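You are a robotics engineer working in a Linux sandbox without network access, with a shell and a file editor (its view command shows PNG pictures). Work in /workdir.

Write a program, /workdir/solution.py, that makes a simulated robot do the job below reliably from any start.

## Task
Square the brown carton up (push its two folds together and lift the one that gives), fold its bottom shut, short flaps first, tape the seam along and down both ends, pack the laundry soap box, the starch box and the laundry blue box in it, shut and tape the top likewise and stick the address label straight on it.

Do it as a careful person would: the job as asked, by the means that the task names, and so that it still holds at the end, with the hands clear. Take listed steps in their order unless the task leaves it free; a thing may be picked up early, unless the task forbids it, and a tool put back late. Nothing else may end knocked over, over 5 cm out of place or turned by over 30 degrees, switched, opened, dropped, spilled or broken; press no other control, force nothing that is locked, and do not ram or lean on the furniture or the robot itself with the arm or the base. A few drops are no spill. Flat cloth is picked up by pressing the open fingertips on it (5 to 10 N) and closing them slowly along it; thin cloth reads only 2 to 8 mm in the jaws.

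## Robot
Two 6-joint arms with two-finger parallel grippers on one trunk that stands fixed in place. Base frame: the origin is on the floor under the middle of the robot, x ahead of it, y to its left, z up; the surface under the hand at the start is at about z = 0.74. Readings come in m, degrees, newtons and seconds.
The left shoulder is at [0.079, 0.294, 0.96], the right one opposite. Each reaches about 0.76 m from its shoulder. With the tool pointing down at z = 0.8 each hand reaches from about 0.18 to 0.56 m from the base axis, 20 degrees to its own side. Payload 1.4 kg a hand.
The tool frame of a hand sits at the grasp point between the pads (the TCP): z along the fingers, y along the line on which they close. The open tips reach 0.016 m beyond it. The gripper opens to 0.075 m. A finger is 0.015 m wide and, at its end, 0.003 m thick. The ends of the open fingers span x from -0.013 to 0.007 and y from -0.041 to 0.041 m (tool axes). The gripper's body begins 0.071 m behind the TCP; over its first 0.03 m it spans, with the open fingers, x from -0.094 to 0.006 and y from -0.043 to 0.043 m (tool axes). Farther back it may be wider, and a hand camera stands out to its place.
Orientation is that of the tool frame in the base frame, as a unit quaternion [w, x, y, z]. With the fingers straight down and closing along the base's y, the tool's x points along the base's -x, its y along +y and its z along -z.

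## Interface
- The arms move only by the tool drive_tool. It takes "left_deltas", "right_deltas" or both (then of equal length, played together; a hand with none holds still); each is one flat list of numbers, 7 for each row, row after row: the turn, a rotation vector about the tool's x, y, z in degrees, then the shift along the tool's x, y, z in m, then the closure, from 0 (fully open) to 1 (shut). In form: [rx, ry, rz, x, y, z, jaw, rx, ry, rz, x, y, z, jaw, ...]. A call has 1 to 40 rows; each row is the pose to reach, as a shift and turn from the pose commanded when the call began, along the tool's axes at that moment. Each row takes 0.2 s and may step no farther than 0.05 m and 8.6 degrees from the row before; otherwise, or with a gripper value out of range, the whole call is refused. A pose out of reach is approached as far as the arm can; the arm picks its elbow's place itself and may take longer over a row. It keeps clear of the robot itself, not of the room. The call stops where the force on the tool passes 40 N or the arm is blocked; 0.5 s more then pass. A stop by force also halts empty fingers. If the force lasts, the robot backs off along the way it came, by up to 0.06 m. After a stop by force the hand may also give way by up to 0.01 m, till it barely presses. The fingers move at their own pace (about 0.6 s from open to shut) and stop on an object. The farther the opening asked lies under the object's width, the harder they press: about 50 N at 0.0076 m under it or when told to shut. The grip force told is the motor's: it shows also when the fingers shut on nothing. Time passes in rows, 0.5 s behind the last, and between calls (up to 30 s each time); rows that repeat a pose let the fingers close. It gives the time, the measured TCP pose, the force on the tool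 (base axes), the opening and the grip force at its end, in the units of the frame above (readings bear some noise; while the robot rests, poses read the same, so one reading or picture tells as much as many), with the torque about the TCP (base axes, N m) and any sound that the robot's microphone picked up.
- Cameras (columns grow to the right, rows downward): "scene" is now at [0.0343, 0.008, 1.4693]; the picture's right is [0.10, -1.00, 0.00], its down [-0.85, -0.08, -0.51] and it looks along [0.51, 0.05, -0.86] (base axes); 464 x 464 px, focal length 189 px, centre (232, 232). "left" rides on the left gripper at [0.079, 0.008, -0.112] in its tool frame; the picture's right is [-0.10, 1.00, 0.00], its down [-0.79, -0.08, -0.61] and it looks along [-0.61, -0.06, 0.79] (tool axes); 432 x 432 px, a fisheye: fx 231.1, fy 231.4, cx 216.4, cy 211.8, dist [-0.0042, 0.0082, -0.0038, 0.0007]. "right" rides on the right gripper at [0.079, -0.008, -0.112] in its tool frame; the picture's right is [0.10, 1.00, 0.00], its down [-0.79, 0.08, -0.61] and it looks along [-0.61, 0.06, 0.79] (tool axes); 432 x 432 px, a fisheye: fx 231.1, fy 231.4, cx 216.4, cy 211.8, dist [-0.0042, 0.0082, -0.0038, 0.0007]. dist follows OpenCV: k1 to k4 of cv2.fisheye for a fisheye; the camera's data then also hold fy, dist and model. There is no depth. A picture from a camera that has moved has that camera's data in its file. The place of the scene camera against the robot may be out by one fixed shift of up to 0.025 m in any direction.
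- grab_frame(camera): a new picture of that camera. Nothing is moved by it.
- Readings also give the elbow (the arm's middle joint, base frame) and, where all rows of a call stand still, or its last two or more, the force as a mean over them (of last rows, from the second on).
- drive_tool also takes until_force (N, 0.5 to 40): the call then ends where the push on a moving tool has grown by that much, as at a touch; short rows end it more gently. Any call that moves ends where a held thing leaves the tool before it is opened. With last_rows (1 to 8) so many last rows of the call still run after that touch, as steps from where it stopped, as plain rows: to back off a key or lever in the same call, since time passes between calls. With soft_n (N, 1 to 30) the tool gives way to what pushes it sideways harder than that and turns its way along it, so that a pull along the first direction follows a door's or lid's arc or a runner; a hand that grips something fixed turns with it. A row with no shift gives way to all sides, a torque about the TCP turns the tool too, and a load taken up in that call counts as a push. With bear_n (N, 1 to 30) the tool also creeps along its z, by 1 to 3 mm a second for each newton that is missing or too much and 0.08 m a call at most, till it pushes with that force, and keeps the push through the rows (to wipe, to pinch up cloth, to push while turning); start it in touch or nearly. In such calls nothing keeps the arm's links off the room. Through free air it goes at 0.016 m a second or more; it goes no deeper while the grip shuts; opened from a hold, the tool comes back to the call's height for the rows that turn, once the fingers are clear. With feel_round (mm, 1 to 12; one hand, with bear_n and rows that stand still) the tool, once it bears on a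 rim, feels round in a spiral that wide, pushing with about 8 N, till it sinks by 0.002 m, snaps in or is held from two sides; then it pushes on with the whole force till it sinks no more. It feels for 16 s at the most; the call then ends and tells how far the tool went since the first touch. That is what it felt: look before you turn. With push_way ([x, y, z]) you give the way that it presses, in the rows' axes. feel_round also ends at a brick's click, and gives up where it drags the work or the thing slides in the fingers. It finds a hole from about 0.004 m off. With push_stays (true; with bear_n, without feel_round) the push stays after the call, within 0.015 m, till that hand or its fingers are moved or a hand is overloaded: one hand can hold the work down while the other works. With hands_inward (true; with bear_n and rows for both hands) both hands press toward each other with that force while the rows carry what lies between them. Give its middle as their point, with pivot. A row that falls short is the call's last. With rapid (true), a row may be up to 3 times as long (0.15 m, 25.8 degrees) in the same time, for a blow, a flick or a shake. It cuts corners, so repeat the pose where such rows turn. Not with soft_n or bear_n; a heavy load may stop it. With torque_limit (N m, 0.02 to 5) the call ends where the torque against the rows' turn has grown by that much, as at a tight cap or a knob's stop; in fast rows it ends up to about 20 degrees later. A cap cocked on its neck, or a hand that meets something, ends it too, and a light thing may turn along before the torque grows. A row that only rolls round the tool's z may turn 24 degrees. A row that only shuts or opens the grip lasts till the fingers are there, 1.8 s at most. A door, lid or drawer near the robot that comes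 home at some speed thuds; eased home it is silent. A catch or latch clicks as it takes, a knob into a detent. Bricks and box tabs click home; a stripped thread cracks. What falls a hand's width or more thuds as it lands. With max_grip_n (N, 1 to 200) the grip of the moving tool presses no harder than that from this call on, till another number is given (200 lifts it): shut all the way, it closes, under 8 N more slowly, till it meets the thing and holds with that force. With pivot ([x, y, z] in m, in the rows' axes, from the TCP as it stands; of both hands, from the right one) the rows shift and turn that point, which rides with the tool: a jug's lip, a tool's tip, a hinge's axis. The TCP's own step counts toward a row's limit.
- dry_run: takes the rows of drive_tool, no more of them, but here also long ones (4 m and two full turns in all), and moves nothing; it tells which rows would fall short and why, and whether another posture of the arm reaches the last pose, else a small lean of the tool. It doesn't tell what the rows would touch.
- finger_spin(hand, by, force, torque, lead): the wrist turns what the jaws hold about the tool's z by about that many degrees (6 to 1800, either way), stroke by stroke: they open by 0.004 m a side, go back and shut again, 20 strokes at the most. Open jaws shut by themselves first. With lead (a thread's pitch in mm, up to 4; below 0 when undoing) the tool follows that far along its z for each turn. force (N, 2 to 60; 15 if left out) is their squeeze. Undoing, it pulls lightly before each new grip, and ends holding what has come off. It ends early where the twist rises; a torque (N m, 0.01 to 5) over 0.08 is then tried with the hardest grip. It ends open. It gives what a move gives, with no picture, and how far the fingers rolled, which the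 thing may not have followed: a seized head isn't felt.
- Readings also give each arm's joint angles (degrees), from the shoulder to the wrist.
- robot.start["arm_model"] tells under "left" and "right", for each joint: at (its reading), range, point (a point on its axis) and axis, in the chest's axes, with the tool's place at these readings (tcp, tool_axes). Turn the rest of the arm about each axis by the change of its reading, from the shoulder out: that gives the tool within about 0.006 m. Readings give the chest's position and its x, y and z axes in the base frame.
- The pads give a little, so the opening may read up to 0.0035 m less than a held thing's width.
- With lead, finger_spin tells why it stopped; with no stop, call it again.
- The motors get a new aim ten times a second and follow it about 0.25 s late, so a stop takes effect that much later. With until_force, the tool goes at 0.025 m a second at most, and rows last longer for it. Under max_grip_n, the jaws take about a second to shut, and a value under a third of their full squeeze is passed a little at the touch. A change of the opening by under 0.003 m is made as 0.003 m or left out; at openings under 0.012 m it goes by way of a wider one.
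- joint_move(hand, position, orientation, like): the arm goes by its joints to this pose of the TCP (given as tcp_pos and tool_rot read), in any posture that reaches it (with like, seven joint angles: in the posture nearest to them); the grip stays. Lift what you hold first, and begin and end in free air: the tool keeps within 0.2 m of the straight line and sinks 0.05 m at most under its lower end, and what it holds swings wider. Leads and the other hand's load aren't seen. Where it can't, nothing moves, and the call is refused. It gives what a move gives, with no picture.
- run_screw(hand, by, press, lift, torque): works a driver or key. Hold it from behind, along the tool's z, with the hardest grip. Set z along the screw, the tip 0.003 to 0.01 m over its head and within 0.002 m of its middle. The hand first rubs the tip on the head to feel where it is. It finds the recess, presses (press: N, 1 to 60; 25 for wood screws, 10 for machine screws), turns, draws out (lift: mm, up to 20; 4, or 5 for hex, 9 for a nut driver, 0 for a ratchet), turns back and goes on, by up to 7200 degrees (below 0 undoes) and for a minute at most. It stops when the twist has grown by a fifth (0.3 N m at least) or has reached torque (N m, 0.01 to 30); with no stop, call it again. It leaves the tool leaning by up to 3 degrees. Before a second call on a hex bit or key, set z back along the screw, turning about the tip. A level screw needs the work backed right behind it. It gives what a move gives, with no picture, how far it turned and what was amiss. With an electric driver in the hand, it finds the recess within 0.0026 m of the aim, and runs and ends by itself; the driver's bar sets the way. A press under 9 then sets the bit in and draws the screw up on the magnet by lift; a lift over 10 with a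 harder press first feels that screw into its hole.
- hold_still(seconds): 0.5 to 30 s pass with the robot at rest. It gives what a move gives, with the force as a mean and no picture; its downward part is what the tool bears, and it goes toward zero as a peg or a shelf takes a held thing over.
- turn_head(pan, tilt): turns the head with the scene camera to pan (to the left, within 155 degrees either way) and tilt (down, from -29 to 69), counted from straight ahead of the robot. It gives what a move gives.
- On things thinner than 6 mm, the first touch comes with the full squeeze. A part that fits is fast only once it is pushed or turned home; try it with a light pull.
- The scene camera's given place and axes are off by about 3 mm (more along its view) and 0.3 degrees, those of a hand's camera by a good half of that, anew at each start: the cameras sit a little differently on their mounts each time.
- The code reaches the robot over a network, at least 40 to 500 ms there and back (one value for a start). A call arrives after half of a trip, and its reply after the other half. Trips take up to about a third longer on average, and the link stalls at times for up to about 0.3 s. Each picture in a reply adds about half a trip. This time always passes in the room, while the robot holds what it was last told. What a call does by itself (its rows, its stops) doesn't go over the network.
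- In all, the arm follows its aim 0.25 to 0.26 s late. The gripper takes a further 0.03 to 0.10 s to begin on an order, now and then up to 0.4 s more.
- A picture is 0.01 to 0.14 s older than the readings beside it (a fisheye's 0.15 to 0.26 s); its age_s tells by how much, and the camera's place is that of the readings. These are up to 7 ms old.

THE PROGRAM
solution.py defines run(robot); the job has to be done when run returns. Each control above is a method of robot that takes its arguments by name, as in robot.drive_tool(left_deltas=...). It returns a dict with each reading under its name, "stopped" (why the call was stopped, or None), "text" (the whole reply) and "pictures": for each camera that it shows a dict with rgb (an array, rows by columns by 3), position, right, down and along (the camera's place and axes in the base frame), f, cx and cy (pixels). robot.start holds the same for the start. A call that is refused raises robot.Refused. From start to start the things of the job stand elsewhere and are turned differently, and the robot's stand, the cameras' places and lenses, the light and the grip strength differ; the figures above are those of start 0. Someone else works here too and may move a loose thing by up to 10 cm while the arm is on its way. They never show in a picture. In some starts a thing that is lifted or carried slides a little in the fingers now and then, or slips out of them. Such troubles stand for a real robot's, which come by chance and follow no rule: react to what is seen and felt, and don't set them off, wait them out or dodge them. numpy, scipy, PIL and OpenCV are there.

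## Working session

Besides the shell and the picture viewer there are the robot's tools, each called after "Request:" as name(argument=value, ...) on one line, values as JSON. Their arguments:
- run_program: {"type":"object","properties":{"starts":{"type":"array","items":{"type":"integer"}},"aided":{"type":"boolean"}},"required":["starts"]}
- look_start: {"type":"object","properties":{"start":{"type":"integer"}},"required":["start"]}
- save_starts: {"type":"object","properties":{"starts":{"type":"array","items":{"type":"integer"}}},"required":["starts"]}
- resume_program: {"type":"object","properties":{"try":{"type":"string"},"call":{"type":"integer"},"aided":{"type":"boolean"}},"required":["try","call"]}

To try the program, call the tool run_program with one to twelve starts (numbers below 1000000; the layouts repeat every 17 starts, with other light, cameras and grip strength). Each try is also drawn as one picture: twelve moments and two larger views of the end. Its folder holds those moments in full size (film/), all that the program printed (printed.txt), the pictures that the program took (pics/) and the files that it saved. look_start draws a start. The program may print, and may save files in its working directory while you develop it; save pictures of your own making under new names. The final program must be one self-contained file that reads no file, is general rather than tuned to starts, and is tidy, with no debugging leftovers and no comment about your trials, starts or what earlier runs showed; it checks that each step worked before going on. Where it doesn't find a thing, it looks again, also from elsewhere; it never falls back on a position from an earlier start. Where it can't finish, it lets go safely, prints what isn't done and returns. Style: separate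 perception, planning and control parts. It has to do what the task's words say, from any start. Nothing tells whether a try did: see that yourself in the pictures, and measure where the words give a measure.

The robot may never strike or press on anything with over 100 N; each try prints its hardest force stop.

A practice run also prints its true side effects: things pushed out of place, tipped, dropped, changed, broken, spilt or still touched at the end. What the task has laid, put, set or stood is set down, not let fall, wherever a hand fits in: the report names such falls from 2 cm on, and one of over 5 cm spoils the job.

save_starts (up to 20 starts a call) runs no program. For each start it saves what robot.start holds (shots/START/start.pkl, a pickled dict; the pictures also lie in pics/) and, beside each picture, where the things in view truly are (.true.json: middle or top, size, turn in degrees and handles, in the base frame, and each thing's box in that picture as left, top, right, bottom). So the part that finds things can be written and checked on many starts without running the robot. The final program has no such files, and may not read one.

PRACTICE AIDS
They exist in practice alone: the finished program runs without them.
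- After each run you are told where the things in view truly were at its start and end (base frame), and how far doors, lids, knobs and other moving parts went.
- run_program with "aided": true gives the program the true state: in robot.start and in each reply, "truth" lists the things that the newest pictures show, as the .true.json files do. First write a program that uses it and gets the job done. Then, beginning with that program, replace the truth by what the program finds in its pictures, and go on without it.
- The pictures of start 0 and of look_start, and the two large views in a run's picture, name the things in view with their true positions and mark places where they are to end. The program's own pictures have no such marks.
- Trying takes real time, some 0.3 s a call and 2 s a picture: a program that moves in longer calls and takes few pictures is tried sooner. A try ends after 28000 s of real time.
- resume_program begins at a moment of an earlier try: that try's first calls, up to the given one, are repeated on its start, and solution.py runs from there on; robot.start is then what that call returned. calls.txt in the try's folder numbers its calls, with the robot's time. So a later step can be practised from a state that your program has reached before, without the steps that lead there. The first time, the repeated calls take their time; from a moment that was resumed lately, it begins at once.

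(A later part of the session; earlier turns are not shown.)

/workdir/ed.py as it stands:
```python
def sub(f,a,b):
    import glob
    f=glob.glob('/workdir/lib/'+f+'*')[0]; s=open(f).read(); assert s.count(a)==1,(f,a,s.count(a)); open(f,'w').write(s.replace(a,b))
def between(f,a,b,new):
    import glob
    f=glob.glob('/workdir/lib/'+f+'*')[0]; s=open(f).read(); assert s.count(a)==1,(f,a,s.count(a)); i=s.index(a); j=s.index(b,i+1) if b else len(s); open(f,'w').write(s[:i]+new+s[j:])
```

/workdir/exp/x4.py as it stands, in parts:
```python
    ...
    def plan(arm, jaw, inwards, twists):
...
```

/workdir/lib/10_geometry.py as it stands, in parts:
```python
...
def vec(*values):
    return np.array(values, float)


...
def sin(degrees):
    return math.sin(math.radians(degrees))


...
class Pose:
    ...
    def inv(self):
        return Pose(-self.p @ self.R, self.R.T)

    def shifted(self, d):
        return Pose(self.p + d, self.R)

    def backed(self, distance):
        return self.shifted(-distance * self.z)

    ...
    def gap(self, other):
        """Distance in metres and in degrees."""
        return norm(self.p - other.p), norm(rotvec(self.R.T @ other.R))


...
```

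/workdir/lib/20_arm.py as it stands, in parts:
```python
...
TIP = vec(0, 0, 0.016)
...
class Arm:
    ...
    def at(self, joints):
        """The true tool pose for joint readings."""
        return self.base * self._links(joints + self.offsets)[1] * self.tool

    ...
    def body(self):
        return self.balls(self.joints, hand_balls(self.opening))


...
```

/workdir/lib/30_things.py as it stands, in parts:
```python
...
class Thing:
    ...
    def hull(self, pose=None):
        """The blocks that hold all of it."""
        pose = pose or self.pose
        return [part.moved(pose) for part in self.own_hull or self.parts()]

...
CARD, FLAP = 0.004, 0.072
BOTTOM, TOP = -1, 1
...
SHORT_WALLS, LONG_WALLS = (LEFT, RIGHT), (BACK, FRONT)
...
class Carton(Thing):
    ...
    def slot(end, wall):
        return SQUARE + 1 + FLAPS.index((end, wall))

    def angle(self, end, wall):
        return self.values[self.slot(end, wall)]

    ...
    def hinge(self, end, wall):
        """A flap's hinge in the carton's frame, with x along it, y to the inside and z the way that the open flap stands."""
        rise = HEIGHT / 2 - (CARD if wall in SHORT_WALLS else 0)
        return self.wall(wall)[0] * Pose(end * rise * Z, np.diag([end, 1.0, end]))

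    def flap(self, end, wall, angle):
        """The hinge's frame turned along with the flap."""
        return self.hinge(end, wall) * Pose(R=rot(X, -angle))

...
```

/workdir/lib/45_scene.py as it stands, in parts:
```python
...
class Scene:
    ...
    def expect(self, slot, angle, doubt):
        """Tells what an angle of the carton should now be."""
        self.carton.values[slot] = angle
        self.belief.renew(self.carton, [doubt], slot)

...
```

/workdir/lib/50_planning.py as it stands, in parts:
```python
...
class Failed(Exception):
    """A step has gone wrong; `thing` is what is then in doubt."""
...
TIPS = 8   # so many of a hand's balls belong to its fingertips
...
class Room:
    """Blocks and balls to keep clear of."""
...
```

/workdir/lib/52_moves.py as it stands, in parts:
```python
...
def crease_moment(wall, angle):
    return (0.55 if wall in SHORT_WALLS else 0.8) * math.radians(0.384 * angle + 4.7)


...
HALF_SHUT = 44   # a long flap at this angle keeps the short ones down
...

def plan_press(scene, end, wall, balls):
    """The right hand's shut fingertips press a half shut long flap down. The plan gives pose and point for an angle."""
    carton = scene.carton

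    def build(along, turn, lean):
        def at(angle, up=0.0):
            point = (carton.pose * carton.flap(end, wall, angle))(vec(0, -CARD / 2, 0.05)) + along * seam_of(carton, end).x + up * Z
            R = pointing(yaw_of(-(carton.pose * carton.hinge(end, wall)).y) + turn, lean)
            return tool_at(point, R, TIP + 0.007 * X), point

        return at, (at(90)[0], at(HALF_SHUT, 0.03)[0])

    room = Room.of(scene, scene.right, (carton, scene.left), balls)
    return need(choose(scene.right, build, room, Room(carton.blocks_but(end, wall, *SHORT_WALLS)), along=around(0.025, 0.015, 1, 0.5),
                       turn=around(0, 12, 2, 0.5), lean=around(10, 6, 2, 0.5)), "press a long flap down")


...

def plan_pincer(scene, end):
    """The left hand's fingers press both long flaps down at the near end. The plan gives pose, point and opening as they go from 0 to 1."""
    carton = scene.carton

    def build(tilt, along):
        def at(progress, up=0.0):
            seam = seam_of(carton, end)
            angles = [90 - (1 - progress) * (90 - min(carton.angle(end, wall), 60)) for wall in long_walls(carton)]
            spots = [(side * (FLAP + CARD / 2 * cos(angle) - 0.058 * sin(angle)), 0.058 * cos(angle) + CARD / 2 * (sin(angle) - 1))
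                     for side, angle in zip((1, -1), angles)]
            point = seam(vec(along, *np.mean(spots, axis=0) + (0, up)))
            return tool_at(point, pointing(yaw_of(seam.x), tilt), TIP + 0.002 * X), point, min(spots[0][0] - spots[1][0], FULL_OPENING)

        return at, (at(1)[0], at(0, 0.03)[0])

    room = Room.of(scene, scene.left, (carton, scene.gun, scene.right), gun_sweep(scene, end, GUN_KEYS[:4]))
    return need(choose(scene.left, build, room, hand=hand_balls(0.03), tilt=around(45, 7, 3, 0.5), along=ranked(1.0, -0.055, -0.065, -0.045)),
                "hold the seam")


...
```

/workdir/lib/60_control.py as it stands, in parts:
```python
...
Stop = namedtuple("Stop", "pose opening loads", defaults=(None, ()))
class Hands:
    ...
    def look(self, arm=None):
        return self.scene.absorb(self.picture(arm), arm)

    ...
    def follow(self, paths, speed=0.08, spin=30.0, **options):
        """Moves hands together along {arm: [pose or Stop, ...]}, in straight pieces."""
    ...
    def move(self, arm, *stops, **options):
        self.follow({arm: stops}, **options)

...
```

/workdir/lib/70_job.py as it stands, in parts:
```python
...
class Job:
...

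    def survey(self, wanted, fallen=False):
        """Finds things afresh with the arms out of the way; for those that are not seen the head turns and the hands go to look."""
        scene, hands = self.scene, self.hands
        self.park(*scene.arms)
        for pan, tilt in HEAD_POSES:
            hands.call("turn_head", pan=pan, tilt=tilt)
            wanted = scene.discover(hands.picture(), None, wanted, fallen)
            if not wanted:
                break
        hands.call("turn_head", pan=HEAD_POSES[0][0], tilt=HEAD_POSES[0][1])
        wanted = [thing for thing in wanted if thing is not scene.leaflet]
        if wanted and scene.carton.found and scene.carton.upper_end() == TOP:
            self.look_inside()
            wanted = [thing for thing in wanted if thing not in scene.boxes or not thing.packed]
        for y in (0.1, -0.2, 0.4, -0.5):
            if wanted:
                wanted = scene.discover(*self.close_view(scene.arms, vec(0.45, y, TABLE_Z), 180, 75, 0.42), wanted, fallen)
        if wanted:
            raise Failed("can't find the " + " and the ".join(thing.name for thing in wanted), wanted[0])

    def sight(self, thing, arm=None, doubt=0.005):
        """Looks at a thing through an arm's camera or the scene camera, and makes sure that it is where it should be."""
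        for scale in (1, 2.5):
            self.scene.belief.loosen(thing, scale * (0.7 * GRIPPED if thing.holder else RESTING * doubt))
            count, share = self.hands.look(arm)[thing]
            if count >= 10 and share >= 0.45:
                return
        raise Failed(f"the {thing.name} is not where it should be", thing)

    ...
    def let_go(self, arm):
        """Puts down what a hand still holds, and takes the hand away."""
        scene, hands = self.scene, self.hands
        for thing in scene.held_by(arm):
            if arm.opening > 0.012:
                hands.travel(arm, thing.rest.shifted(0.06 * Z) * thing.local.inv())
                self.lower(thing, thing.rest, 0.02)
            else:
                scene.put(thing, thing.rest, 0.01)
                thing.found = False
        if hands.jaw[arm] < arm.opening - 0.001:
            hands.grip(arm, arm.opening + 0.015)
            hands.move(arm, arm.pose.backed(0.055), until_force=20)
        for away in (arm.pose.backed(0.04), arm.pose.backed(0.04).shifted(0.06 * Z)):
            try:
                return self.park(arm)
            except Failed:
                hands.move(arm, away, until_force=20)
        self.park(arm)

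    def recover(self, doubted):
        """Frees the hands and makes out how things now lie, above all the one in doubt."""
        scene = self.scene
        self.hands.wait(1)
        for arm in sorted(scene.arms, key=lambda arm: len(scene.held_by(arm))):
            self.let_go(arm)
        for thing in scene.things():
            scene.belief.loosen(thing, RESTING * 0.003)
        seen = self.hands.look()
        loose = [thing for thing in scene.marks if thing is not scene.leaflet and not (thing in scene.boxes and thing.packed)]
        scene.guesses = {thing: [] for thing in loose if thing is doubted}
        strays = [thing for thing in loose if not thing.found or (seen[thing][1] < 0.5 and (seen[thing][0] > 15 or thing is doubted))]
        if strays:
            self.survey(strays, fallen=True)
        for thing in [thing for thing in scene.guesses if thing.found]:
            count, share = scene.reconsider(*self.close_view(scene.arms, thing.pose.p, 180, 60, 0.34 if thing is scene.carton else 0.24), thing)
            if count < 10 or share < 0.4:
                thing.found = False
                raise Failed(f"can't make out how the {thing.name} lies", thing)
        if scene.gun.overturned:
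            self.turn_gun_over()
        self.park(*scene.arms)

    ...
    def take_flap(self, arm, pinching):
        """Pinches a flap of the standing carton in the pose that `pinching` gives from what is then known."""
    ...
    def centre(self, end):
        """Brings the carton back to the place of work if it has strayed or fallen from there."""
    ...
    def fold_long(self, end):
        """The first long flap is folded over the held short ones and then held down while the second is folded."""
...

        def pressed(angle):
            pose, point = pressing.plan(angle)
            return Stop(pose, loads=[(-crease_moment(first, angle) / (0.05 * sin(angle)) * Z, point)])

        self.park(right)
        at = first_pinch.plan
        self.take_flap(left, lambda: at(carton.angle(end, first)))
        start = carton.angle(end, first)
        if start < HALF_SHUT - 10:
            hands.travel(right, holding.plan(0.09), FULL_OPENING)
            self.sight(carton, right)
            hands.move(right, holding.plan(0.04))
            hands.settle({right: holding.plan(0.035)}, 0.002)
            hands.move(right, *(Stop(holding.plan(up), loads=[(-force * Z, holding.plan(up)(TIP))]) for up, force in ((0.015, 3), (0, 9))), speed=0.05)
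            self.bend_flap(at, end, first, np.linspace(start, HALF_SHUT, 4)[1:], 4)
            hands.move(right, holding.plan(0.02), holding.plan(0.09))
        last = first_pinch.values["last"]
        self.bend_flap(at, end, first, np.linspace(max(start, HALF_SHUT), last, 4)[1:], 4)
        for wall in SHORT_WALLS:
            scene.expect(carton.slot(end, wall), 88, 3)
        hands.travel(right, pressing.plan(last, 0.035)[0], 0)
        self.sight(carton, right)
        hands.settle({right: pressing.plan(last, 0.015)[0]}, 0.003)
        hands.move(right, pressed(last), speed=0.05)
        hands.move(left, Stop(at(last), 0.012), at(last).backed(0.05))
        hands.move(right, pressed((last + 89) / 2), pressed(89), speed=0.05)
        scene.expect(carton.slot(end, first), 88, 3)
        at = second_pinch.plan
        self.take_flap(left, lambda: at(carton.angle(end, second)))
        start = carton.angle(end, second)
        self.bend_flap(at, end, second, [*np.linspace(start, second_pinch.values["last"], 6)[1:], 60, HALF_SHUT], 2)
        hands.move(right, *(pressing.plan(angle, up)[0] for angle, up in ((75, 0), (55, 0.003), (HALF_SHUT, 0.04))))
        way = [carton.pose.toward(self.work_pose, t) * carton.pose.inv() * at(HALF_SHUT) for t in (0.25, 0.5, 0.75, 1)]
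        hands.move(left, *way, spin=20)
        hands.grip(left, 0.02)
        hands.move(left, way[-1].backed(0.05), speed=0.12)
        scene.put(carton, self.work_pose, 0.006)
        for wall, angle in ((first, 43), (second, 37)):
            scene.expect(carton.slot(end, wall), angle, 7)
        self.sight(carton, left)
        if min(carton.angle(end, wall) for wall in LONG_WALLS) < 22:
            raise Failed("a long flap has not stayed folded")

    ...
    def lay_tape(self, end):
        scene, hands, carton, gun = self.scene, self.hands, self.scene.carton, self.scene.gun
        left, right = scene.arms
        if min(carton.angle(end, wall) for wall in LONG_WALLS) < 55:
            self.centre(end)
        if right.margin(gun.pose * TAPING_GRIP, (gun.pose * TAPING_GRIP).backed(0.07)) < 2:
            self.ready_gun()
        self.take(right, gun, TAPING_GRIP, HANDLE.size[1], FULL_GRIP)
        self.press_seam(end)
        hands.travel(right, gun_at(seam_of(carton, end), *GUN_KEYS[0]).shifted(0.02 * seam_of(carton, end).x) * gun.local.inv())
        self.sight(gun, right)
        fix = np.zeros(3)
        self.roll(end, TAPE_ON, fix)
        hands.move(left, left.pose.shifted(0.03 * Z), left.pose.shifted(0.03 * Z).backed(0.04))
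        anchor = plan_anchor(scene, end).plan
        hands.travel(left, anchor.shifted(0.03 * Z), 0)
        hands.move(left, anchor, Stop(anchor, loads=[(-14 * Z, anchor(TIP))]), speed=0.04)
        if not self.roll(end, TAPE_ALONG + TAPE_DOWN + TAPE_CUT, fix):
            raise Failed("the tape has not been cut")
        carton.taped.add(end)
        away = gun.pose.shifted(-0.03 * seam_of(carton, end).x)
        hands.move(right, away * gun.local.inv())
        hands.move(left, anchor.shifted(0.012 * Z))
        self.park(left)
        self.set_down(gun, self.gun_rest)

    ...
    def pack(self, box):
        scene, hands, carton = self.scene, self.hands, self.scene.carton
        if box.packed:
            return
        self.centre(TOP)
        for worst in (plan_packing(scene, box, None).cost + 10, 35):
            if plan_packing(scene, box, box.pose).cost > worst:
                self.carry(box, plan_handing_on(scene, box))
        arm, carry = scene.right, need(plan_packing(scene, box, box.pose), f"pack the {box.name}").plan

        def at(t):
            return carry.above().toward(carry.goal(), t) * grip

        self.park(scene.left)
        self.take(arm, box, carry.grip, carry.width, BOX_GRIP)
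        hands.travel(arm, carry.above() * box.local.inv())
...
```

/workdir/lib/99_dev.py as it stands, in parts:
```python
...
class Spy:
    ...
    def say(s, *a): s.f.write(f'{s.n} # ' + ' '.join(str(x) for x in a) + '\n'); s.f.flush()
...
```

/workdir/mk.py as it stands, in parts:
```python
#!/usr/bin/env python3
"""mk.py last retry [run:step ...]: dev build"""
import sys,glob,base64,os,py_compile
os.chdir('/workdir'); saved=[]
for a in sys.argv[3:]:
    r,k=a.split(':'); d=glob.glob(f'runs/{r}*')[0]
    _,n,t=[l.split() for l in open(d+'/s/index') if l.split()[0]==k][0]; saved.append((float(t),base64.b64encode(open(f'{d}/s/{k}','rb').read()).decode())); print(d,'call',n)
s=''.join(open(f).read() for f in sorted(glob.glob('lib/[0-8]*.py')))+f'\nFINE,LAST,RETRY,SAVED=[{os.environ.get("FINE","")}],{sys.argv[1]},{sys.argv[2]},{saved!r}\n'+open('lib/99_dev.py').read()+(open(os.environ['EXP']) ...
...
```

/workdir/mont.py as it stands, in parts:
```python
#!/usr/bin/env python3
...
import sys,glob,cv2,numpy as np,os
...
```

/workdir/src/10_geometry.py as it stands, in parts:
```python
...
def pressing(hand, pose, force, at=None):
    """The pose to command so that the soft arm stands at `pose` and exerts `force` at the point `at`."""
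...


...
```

```bash
cd /workdir && tail -16 runs/092_start16/log.txt | cut -c1-300; S=460 C=3 ./mont.py 092_start16 before_left before_right before_scene:0.35,0.4,0.3 after_left after_right after_scene:0.35,0.4,0.3
```

```text
97 # tip in hinge [-0.025  0.037  0.02 ] planned [-0.025  0.044  0.024] F [-0.427 -3.79   3.894] T [-0.06   0.057 -0.01 ] elbow [0.2291, -0.267, 1.1749] tool z [ 0.001 -0.389 -0.921]
100 # FAILED Failed('stop here') Traceback (most recent call last):
  File "solution.py", line 2737, in run
    try: return experiment(job)
                ~~~~~~~~~~^^^^^
  File "solution.py", line 2766, in experiment
    job.fold_long(BOTTOM)
    ~~~~~~~~~~~~~^^^^^^^^
  File "solution.py", line 2381, in fold_long
    hands.move(right, pressed(last), speed=0.05)
    ~~~~~~~~~~^^^^^^^^^^^^^^^^^^^^^^^^^^^^^^^^^^
  File "solution.py", line 2764, in moving
    snap('after'); raise Failed('stop here')
                   ^^^^^^^^^^^^^^^^^^^^^^^^^
<run_path>.Failed: stop here
```

View /workdir/v/m.png

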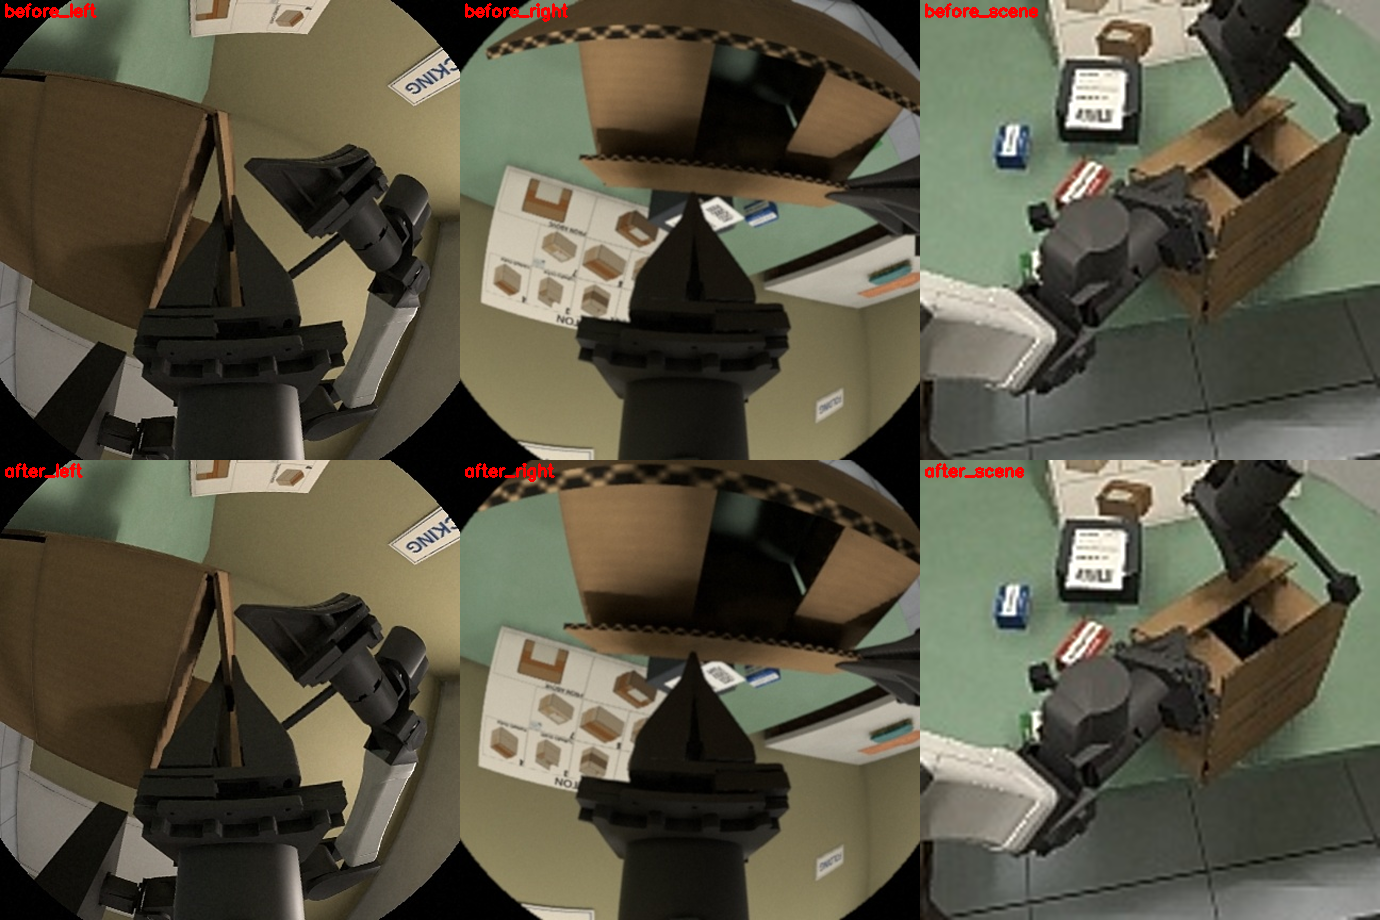

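```bash
cd /workdir && cat > t2.py <<'EOF'
import glob,re,collections,numpy as np
D=collections.defaultdict(list)
for f in glob.glob('runs/089_start1[234]/log.txt')+glob.glob('runs/091_start[45]/log.txt')+['runs/091_start15/log.txt']:
    for l in open(f):
        m=re.match(r'\d+ # ===== (\d+)',l)
        if m: step=int(m.group(1))
        m=re.match(r'\d+ look (\w+) .*carton (\d+)/([\d.]+)',l)
        if m and int(m.group(2))>=10: D[step].append(float(m.group(3)))
for k in sorted(D): print(k,len(D[k]),np.round(np.sort(D[k])[:6],2),np.median(D[k]))
EOF
python3 t2.py; sed -n 95,254p lib/30_things.py
```

```text
0 7 [0.9  0.91 0.91 0.91 0.92 0.92] 0.91
1 38 [0.78 0.79 0.8  0.8  0.8  0.8 ] 0.855
2 30 [0.81 0.81 0.81 0.81 0.82 0.83] 0.905
3 12 [0.82 0.84 0.85 0.85 0.85 0.86] 0.86
4 12 [0.81 0.88 0.89 0.9  0.9  0.9 ] 0.9
5 12 [0.87 0.88 0.88 0.89 0.89 0.89] 0.89
6 30 [0.74 0.78 0.79 0.8  0.84 0.85] 0.88
7 72 [0.51 0.54 0.57 0.61 0.62 0.78] 0.89
8 18 [0.82 0.85 0.86 0.86 0.86 0.86] 0.87
9 12 [0.84 0.84 0.84 0.84 0.87 0.88] 0.885
10 70 [0.62 0.63 0.72 0.73 0.76 0.77] 0.85
11 81 [0.58 0.6  0.6  0.63 0.65 0.67] 0.85
12 54 [0.71 0.74 0.74 0.74 0.74 0.75] 0.84
13 12 [0.87 0.88 0.88 0.88 0.88 0.89] 0.89
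14 12 [0.89 0.89 0.89 0.89 0.89 0.9 ] 0.905
15 30 [0.79 0.8  0.8  0.8  0.8  0.81] 0.9
16 74 [0.41 0.43 0.47 0.49 0.52 0.68] 0.9
17 13 [0.77 0.78 0.81 0.81 0.82 0.82] 0.82
18 18 [0.64 0.68 0.68 0.69 0.7  0.71] 0.775
19 3 [0.84 0.86 0.89] 0.86
20 19 [0.63 0.64 0.64 0.64 0.67 0.69] 0.81
    def parts(self):
        return self.own_parts

    def blocks(self, pose=None):
        """The blocks whose edges show in pictures."""
        pose = pose or self.pose
        return [part.moved(pose) for part in self.parts()]

    def hull(self, pose=None):
        """The blocks that hold all of it."""
        pose = pose or self.pose
        return [part.moved(pose) for part in self.own_hull or self.parts()]

    def balls(self):
        return cover(self.hull(Pose()))

    def resting(self, place, R, lift=0.0):
        """Its pose with axes R whose lowest corner is `lift` over the table."""
        lowest = min(block.corners()[:, 2].min() for block in self.hull(Pose(R=R)))
        return Pose((*place[:2], TABLE_Z + lift - lowest), R)

    def lying(self, way):
        """Takes the thing to lie in one of its ways, and returns a pose for that."""
        return self.rest


class Packet(Thing):
    """A box of goods. Its z is up whichever face it lies on, and its x is along the longer side of that face."""

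    WAYS = 3

    def __init__(self, name, size, colour):
        super().__init__(name, None, size[2] / 2, weight=1.0)
        self.size, self.colour, self.packed = vec(*size), colour, False
        self.lying(0)

    def lying(self, way):
        size = np.r_[np.delete(self.size, 2 - way), self.size[2 - way]]
        band = Block(Pose(size[2] / 2 * Z), (0.97 * size[0], 0.36 * size[1], 0.0002), WHITE)
        self.own_hull, self.height = [Block(Pose(), size, self.colour)], size[2] / 2
        self.own_parts = self.own_hull + [band] * (way == 0)
        return self.resting(self.rest.p, np.eye(3))


HANDLE = Block(Pose((-0.0865, -0.018, 0)), (0.131, 0.02, 0.03), BLUE)
ROLL = vec(0.0385, 0.009, 0.0)
ROLLER = vec(0.141, -0.050, 0.0)
LABEL = Block(Pose((0, -0.026, 0.0378)), (0.076, 0.114, 0.0005), WHITE)
LABEL_AREA = LABEL.size[0] * LABEL.size[1]


class TapeGun(Thing):
    """Its x goes from the handle to the roller, and its z from the side plate, on which it should lie, along the roll's axis."""

    WAYS = 2
    PLATE = [Block(Pose((0.015, -0.008, -0.0275)), (0.11, 0.06, 0.003), STEEL),
             Block(Pose((0.087, -0.026, -0.0275), rot(Z, -32)), (0.085, 0.034, 0.003), STEEL)]

    def __init__(self):
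        parts = [HANDLE, Block(Pose(ROLLER), (0.02, 0.02, 0.052)), *disc(ROLL, 0.0532, 0.05, ORANGE, 8), *disc(ROLL, 0.0364, 0.051, BLUE, 6)]
        hull = [HANDLE, Block(Pose((0.07, -0.035, 0)), (0.166, 0.054, 0.058)), *disc(ROLL, 0.054, 0.058, ORANGE, 4)]
        super().__init__("tape gun", parts, 0.029, 360, hull, 5.3)
        self.overturned = False

    def parts(self):
        return self.own_parts + self.PLATE * self.overturned

    def lying(self, way):
        self.overturned = way == 1
        return Pose((*self.rest.p[:2], TABLE_Z + self.height - 0.002 * way), rot(Y, -4 * way) @ rot(X, 180 * way))


def label_feeder():
    return Thing("label feeder", [Block(Pose((0, 0.004, -0.001)), (0.118, 0.107, 0.073)), LABEL], 0.0375, 360)


def leaflet():
    return Thing("leaflet", [Block(Pose(R=rot(X, -30)), (0.422, 0.001, 0.302), WHITE)], 0.135, 360)


LENGTH, WIDTH, HEIGHT = 0.200, 0.140, 0.096   # between the creases
CARD, FLAP = 0.004, 0.072
BOTTOM, TOP = -1, 1
LEFT, BACK, RIGHT, FRONT = range(4)
SHORT_WALLS, LONG_WALLS = (LEFT, RIGHT), (BACK, FRONT)
FLAPS = list(product((BOTTOM, TOP), range(4)))
FLAT = 2   # the angle of the flat carton
SQUARE = 6   # index of the angle by which the carton is opened; the flaps' angles follow it


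class Carton(Thing):
    """Its x goes to the left wall, y to the back wall and z to the top. Squared, and with a flap shut, the angle is 90."""

    ATTITUDES = (frame(-Z, X), frame(Z, X), frame(X, Y), frame(-X, Y), frame(X, Z), frame(-X, Z))
    OPENINGS = (FLAT, 22, 42, 62, 82)
    WAYS = len(OPENINGS) + len(ATTITUDES)

    def __init__(self):
        super().__init__("carton", None, WIDTH / 2 + CARD)
        self.values = np.r_[np.zeros(6), FLAT, np.zeros(len(FLAPS))]
        self.put(Pose(self.anchor.p, frame(X, Y)))
        self.rest, self.taped = self.pose, set()

    def lying(self, way):
        """The first ways keep its last attitude and differ in how far it is opened."""
        folded = self.values[SQUARE + 1:].max() > 40
        if way >= len(self.OPENINGS):
            self.values[SQUARE] = 89 if folded else 80
            return self.resting(self.rest.p, self.ATTITUDES[way - len(self.OPENINGS)])
        self.values[SQUARE] = 89 if folded else self.OPENINGS[way]
        return self.resting(self.rest.p, self.rest.R)

    def upper_end(self):
        """The end that is up, or 0 if the carton lies on a side."""
        return round(self.pose.z[2])

    @property
    def square(self):
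        return self.values[SQUARE]

    @staticmethod
    def slot(end, wall):
        return SQUARE + 1 + FLAPS.index((end, wall))

    def angle(self, end, wall):
        return self.values[self.slot(end, wall)]

    def wall(self, wall):
        """A wall's middle in the carton's frame, with x along it, y to the inside and z to the top; and its length."""
        long_side, short_side = LENGTH * X, WIDTH * heading(180 - self.square)
        along = (short_side, -long_side, -short_side, long_side)[wall]
        middle = ((long_side, short_side, -long_side, -short_side)[wall] + short_side - WIDTH * Y) / 2
        R = frame(Z, along)
        return Pose(middle - CARD / 2 * R[:, 1], R), norm(along)

    def middle(self):
        return self.pose((self.wall(FRONT)[0].p + self.wall(BACK)[0].p) / 2)

    def hinge(self, end, wall):
        """A flap's hinge in the carton's frame, with x along it, y to the inside and z the way that the open flap stands."""
        rise = HEIGHT / 2 - (CARD if wall in SHORT_WALLS else 0)
        return self.wall(wall)[0] * Pose(end * rise * Z, np.diag([end, 1.0, end]))

    def flap(self, end, wall, angle):
        """The hinge's frame turned along with the flap."""
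        return self.hinge(end, wall) * Pose(R=rot(X, -angle))

    def parts(self):
        """The four walls, then the flaps in the order of FLAPS."""
        walls = [self.wall(wall) for wall in range(4)]
        parts = [Block(pose, (length, CARD, HEIGHT - 2 * CARD * (wall in SHORT_WALLS)), BROWN) for wall, (pose, length) in enumerate(walls)]
        for end, wall in FLAPS:
            middle = self.flap(end, wall, self.angle(end, wall)) * Pose(FLAP / 2 * Z)
            parts.append(Block(middle, (walls[wall][1] - 0.006, CARD, FLAP), BROWN))
        return parts

    def blocks_but(self, end, *walls):
        """All blocks but those of some flaps."""
        left_out = [4 + FLAPS.index((end, wall)) for wall in walls]
        return [block for index, block in enumerate(self.blocks()) if index not in left_out]
```

```bash
cd /workdir && for f in runs/089_start1[234] runs/091_start[45] runs/091_start15; do grep -A40 '===== \(7\|16\) ' $f/log.txt | grep -A3 plan_pincer | grep 'look left' | sed 's/.* A /A /' | tr '\n' '|'; grep -B3 '===== \(7\|16\) ' $f/log.txt | grep -o ' [BT][0-9-]*,[0-9-]*,[0-9-]*,[0-9-]*' | tr '\n' ' '; echo; done
```

```text
A 87 87 52 88 33 0 0 0 0|A 89 90 90 90 90 88 33 87 52| B88,53,88,36  B88,53,88,34  T88,37,87,53  T88,34,87,53 
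A 87 83 53 88 33 0 0 0 0|A 87 90 90 90 89 86 33 86 52| B88,53,89,36  B88,53,89,34  T89,37,88,53  T89,34,88,53 
A 87 85 52 88 33 0 0 0 0|A 89 90 90 90 90 86 32 87 52| B87,52,88,37  B87,52,88,34  T88,37,86,53  T88,33,86,52 
A 88 86 51 86 33 0 0 0 0|A 89 90 90 90 90 85 34 87 52| B87,52,87,36  B87,52,87,34  T87,38,86,52  T87,34,86,52 
A 87 88 52 88 34 0 0 0 0|A 87 90 90 90 90 85 33 88 52| B88,53,89,36  B88,53,89,34  T89,36,88,53  T89,34,88,53 
A 88 88 33 86 52 0 0 0 0|A 89 90 90 90 90 87 52 87 34| B88,35,87,53  B88,34,87,53  T87,53,88,38  T87,53,88,34 
```

```bash
cd /workdir && cat > e_.py <<'EOF'
from ed import *
# pressing the first long flap
sub('52','''def plan_press(scene, end, wall, balls):
    """The right hand's shut fingertips press a half shut long flap down. The plan gives pose and point for an angle."""''',
'''PRESS_ARM = 0.054   # how far from its crease a long flap is pressed


def plan_press(scene, end, wall, balls):
    """The right hand's shut fingertips press a half shut long flap down. The plan gives pose and point for an angle."""''')
sub('52',"(vec(0, -CARD / 2, 0.05)) + along","(vec(0, -CARD / 2, PRESS_ARM)) + along")
sub('52','''def plan_pincer(scene, end):''','''def within_span(carton, end):
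    """Whether the long flaps are folded so far that one open hand meets both."""
    return sum(sin(carton.angle(end, wall)) for wall in LONG_WALLS) > 1.15


def plan_pincer(scene, end):''')
sub('70','''        def pressed(angle):
            pose, point = pressing.plan(angle)
            return Stop(pose, loads=[(-crease_moment(first, angle) / (0.05 * sin(angle)) * Z, point)])
''','''        def pressed(angle):
            """The push leans half way to the flap's normal, so that neither the finger nor the carton slides."""
            pose, point = pressing.plan(angle)
            way = (carton.pose * carton.flap(end, first, 45 + angle / 2)).y
            return Stop(pose, loads=[(1.25 * crease_moment(first, angle) / PRESS_ARM * way, point)])
''')
sub('70',"        if start < HALF_SHUT - 10:\n","        if max(start, carton.angle(end, second)) < 20:\n")
sub('70','''        hands.move(left, Stop(at(last), 0.012), at(last).backed(0.05))
''','''        hands.follow({left: [Stop(at(last), 0.012)], right: [pressed(last + 4)]}, speed=0.02)
        SPY.say('pressed at', np.round(1000 * (carton.pose * carton.hinge(end, first)).inv()(right.pose(TIP + 0.007 * X))), round(1000 * PRESS_ARM * sin(last + 4)))  # DEV
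        if (carton.pose * carton.hinge(end, first)).inv()(right.pose(TIP))[1] < 0.022:
            raise Failed("the finger has slid off the first long flap")
        hands.move(left, at(last).backed(0.05))
''')
sub('70','''        at = second_pinch.plan
        self.take_flap(left, lambda: at(carton.angle(end, second)))
''','''        at, stood = second_pinch.plan, carton.pose
        self.take_flap(left, lambda: at(carton.angle(end, second)))
        if stood.gap(carton.pose)[0] > 0.025:
            raise Failed("the carton has slid away under the first long flap")
''')
sub('70','''((first, 43), (second, 37)):
            scene.expect(carton.slot(end, wall), angle, 7)
        self.sight(carton, left)
        if min(carton.angle(end, wall) for wall in LONG_WALLS) < 22:
            raise Failed("a long flap has not stayed folded")''','''((first, 51), (second, 34)):
            scene.expect(carton.slot(end, wall), angle, 7)
        self.sight(carton, left, least=0.6)
        if not within_span(carton, end):
            raise Failed("the long flaps have not stayed folded")''')
sub('70','''    def sight(self, thing, arm=None, doubt=0.005):''','''    def sight(self, thing, arm=None, doubt=0.005, least=0.45):''')
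sub('70',"            if count >= 10 and share >= 0.45:","            if count >= 10 and share >= least:")
sub('70','''        if min(carton.angle(end, wall) for wall in LONG_WALLS) < 55:
            self.centre(end)
''','''        if min(carton.angle(end, wall) for wall in LONG_WALLS) < 55:
            self.centre(end)
        if not within_span(carton, end):
            self.fold_long(end)
''')
# letting go
sub('70','''            hands.move(arm, arm.pose.backed(0.055), until_force=20)
        for away''','''            hands.move(arm, arm.pose.backed(0.055), until_force=20)
        if scene.carton.found and Room(scene.carton.hull()).gap(arm.body()[:TIPS]) < 0.02:
            with suppress(Failed):
                hands.move(arm, arm.pose.shifted(0.07 * Z), until_force=20)
        for away''')
# a hidden box doesn't hold up other work
sub('70','''    def survey(self, wanted, fallen=False):
        """Finds things afresh with the arms out of the way; for those that are not seen the head turns and the hands go to look."""''',
'''    def survey(self, wanted, fallen=False, spared=()):
        """Finds things afresh with the arms out of the way; for those that are not seen the head turns and the hands go to look.

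        Things that can be `spared` for now may stay out of sight.
        """''')
sub('70',"        wanted = [thing for thing in wanted if thing is not scene.leaflet]\n","        wanted = [thing for thing in wanted if thing not in (scene.leaflet, *spared)]\n")
sub('70',"            self.survey(strays, fallen=True)\n","            self.survey(strays, fallen=True, spared=[box for box in scene.boxes if box is not doubted])\n")
sub('70','''        if box.packed:
            return
        self.centre(TOP)
''','''        if box.packed:
            return
        if not box.found:
            raise Failed(f"the {box.name} is out of sight", box)
        self.centre(TOP)
''')
EOF
python3 e_.py; grep -n "def body" -A8 lib/20_arm.py; grep -n "def balls" -A12 lib/20_arm.py; grep -n "def hand_balls" -A14 lib/20_arm.py; ./mk.py 30 1 091_start16:6
```

```text
145:    def body(self):
146-        return self.balls(self.joints, hand_balls(self.opening))
147-
148-
149-LINK_MIX = np.vstack([np.linspace([0.3, 0.7, 0, 0, 0, 0], [0, 1, 0, 0, 0, 0], 2), np.linspace([0, 0, 1, 0, 0, 0], [0, 0, 0, 1, 0, 0], 7),
150-                      [[0, 0, 0, 0, 1, 0.08], [0, 0, 0, 0, 1, 0.045], [0, 0, 0, 0.5, 0.5, 0.05]]])
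151-LINK_RADII = np.r_[0.06, 0.07, np.linspace(0.06, 0.048, 7), 0.032, 0.032, 0.04]
135:    def balls(self, joints, on_tool):
136-        """Balls that cover the arm, with the balls `on_tool` riding on its tool."""
137-        links, tool = self._links(joints + self.offsets)
138-        shoulder, elbow, knuckle, wrist = self.base(links)
139-        across = heading(90 - self.side * joints[0])
140-        crank = elbow + 0.06 * rot(across, FOREARM_CRANK - 90) @ unit(knuckle - elbow)
141-        outward = cross(unit(wrist - knuckle), across)
142-        centres = LINK_MIX @ np.array([shoulder, elbow, crank, knuckle, wrist, outward])
143-        return np.vstack([carried(self.base * tool * self.tool, on_tool), np.column_stack([centres, LINK_RADII])])
144-
145-    def body(self):
146-        return self.balls(self.joints, hand_balls(self.opening))
147-
16:def hand_balls(opening):
17-    """Balls (x, y, z, radius in tool axes) that cover a hand, from the fingertips up."""
18-    balls = []
19-    for z, back, thickness in ((0.0145, -0.007, 0.003), (0.002, -0.018, 0.006), (-0.011, -0.03, 0.009), (-0.024, -0.043, 0.013),
20-                               (-0.037, -0.057, 0.017), (-0.049, -0.076, 0.021), (-0.061, -0.094, 0.024)):
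21-        for x in np.linspace(0.008 - thickness / 2, back + thickness / 2, 2 + int(-back / 0.024)):
22-            balls += [(x, side * (opening + thickness) / 2, z, thickness / 2 + 0.001) for side in (-1, 1)]
23-    balls += [(x, y, -0.083, 0.014) for x in np.linspace(-0.082, -0.006, 4) for y in np.linspace(-0.032, 0.032, 4)]
24-    balls += [(-0.078, 0, -0.1, 0.018)] + [(-0.042, 0, z, 0.031) for z in np.linspace(-0.11, -0.19, 4)]
25-    balls += [(x, 0, -0.12, 0.010) for x in (0.0, 0.02, 0.04, 0.06)] + [(0.086, 0, -0.121, 0.024)]
26-    return np.array(balls)
27-
28-
29-def carried(pose, balls):
30-    return np.column_stack([pose(balls[:, :3]), balls[:, 3]])
runs/091_start16 call 74
```

```bash
cd /workdir && ./mk.py 30 1 && OMP_NUM_THREADS=1 timeout 500 python3 fake.py 0 2 | grep -v covers
```

```text
0 sim 1112 calls 346 real 30 
2 sim 1163 calls 357 real 77 
```

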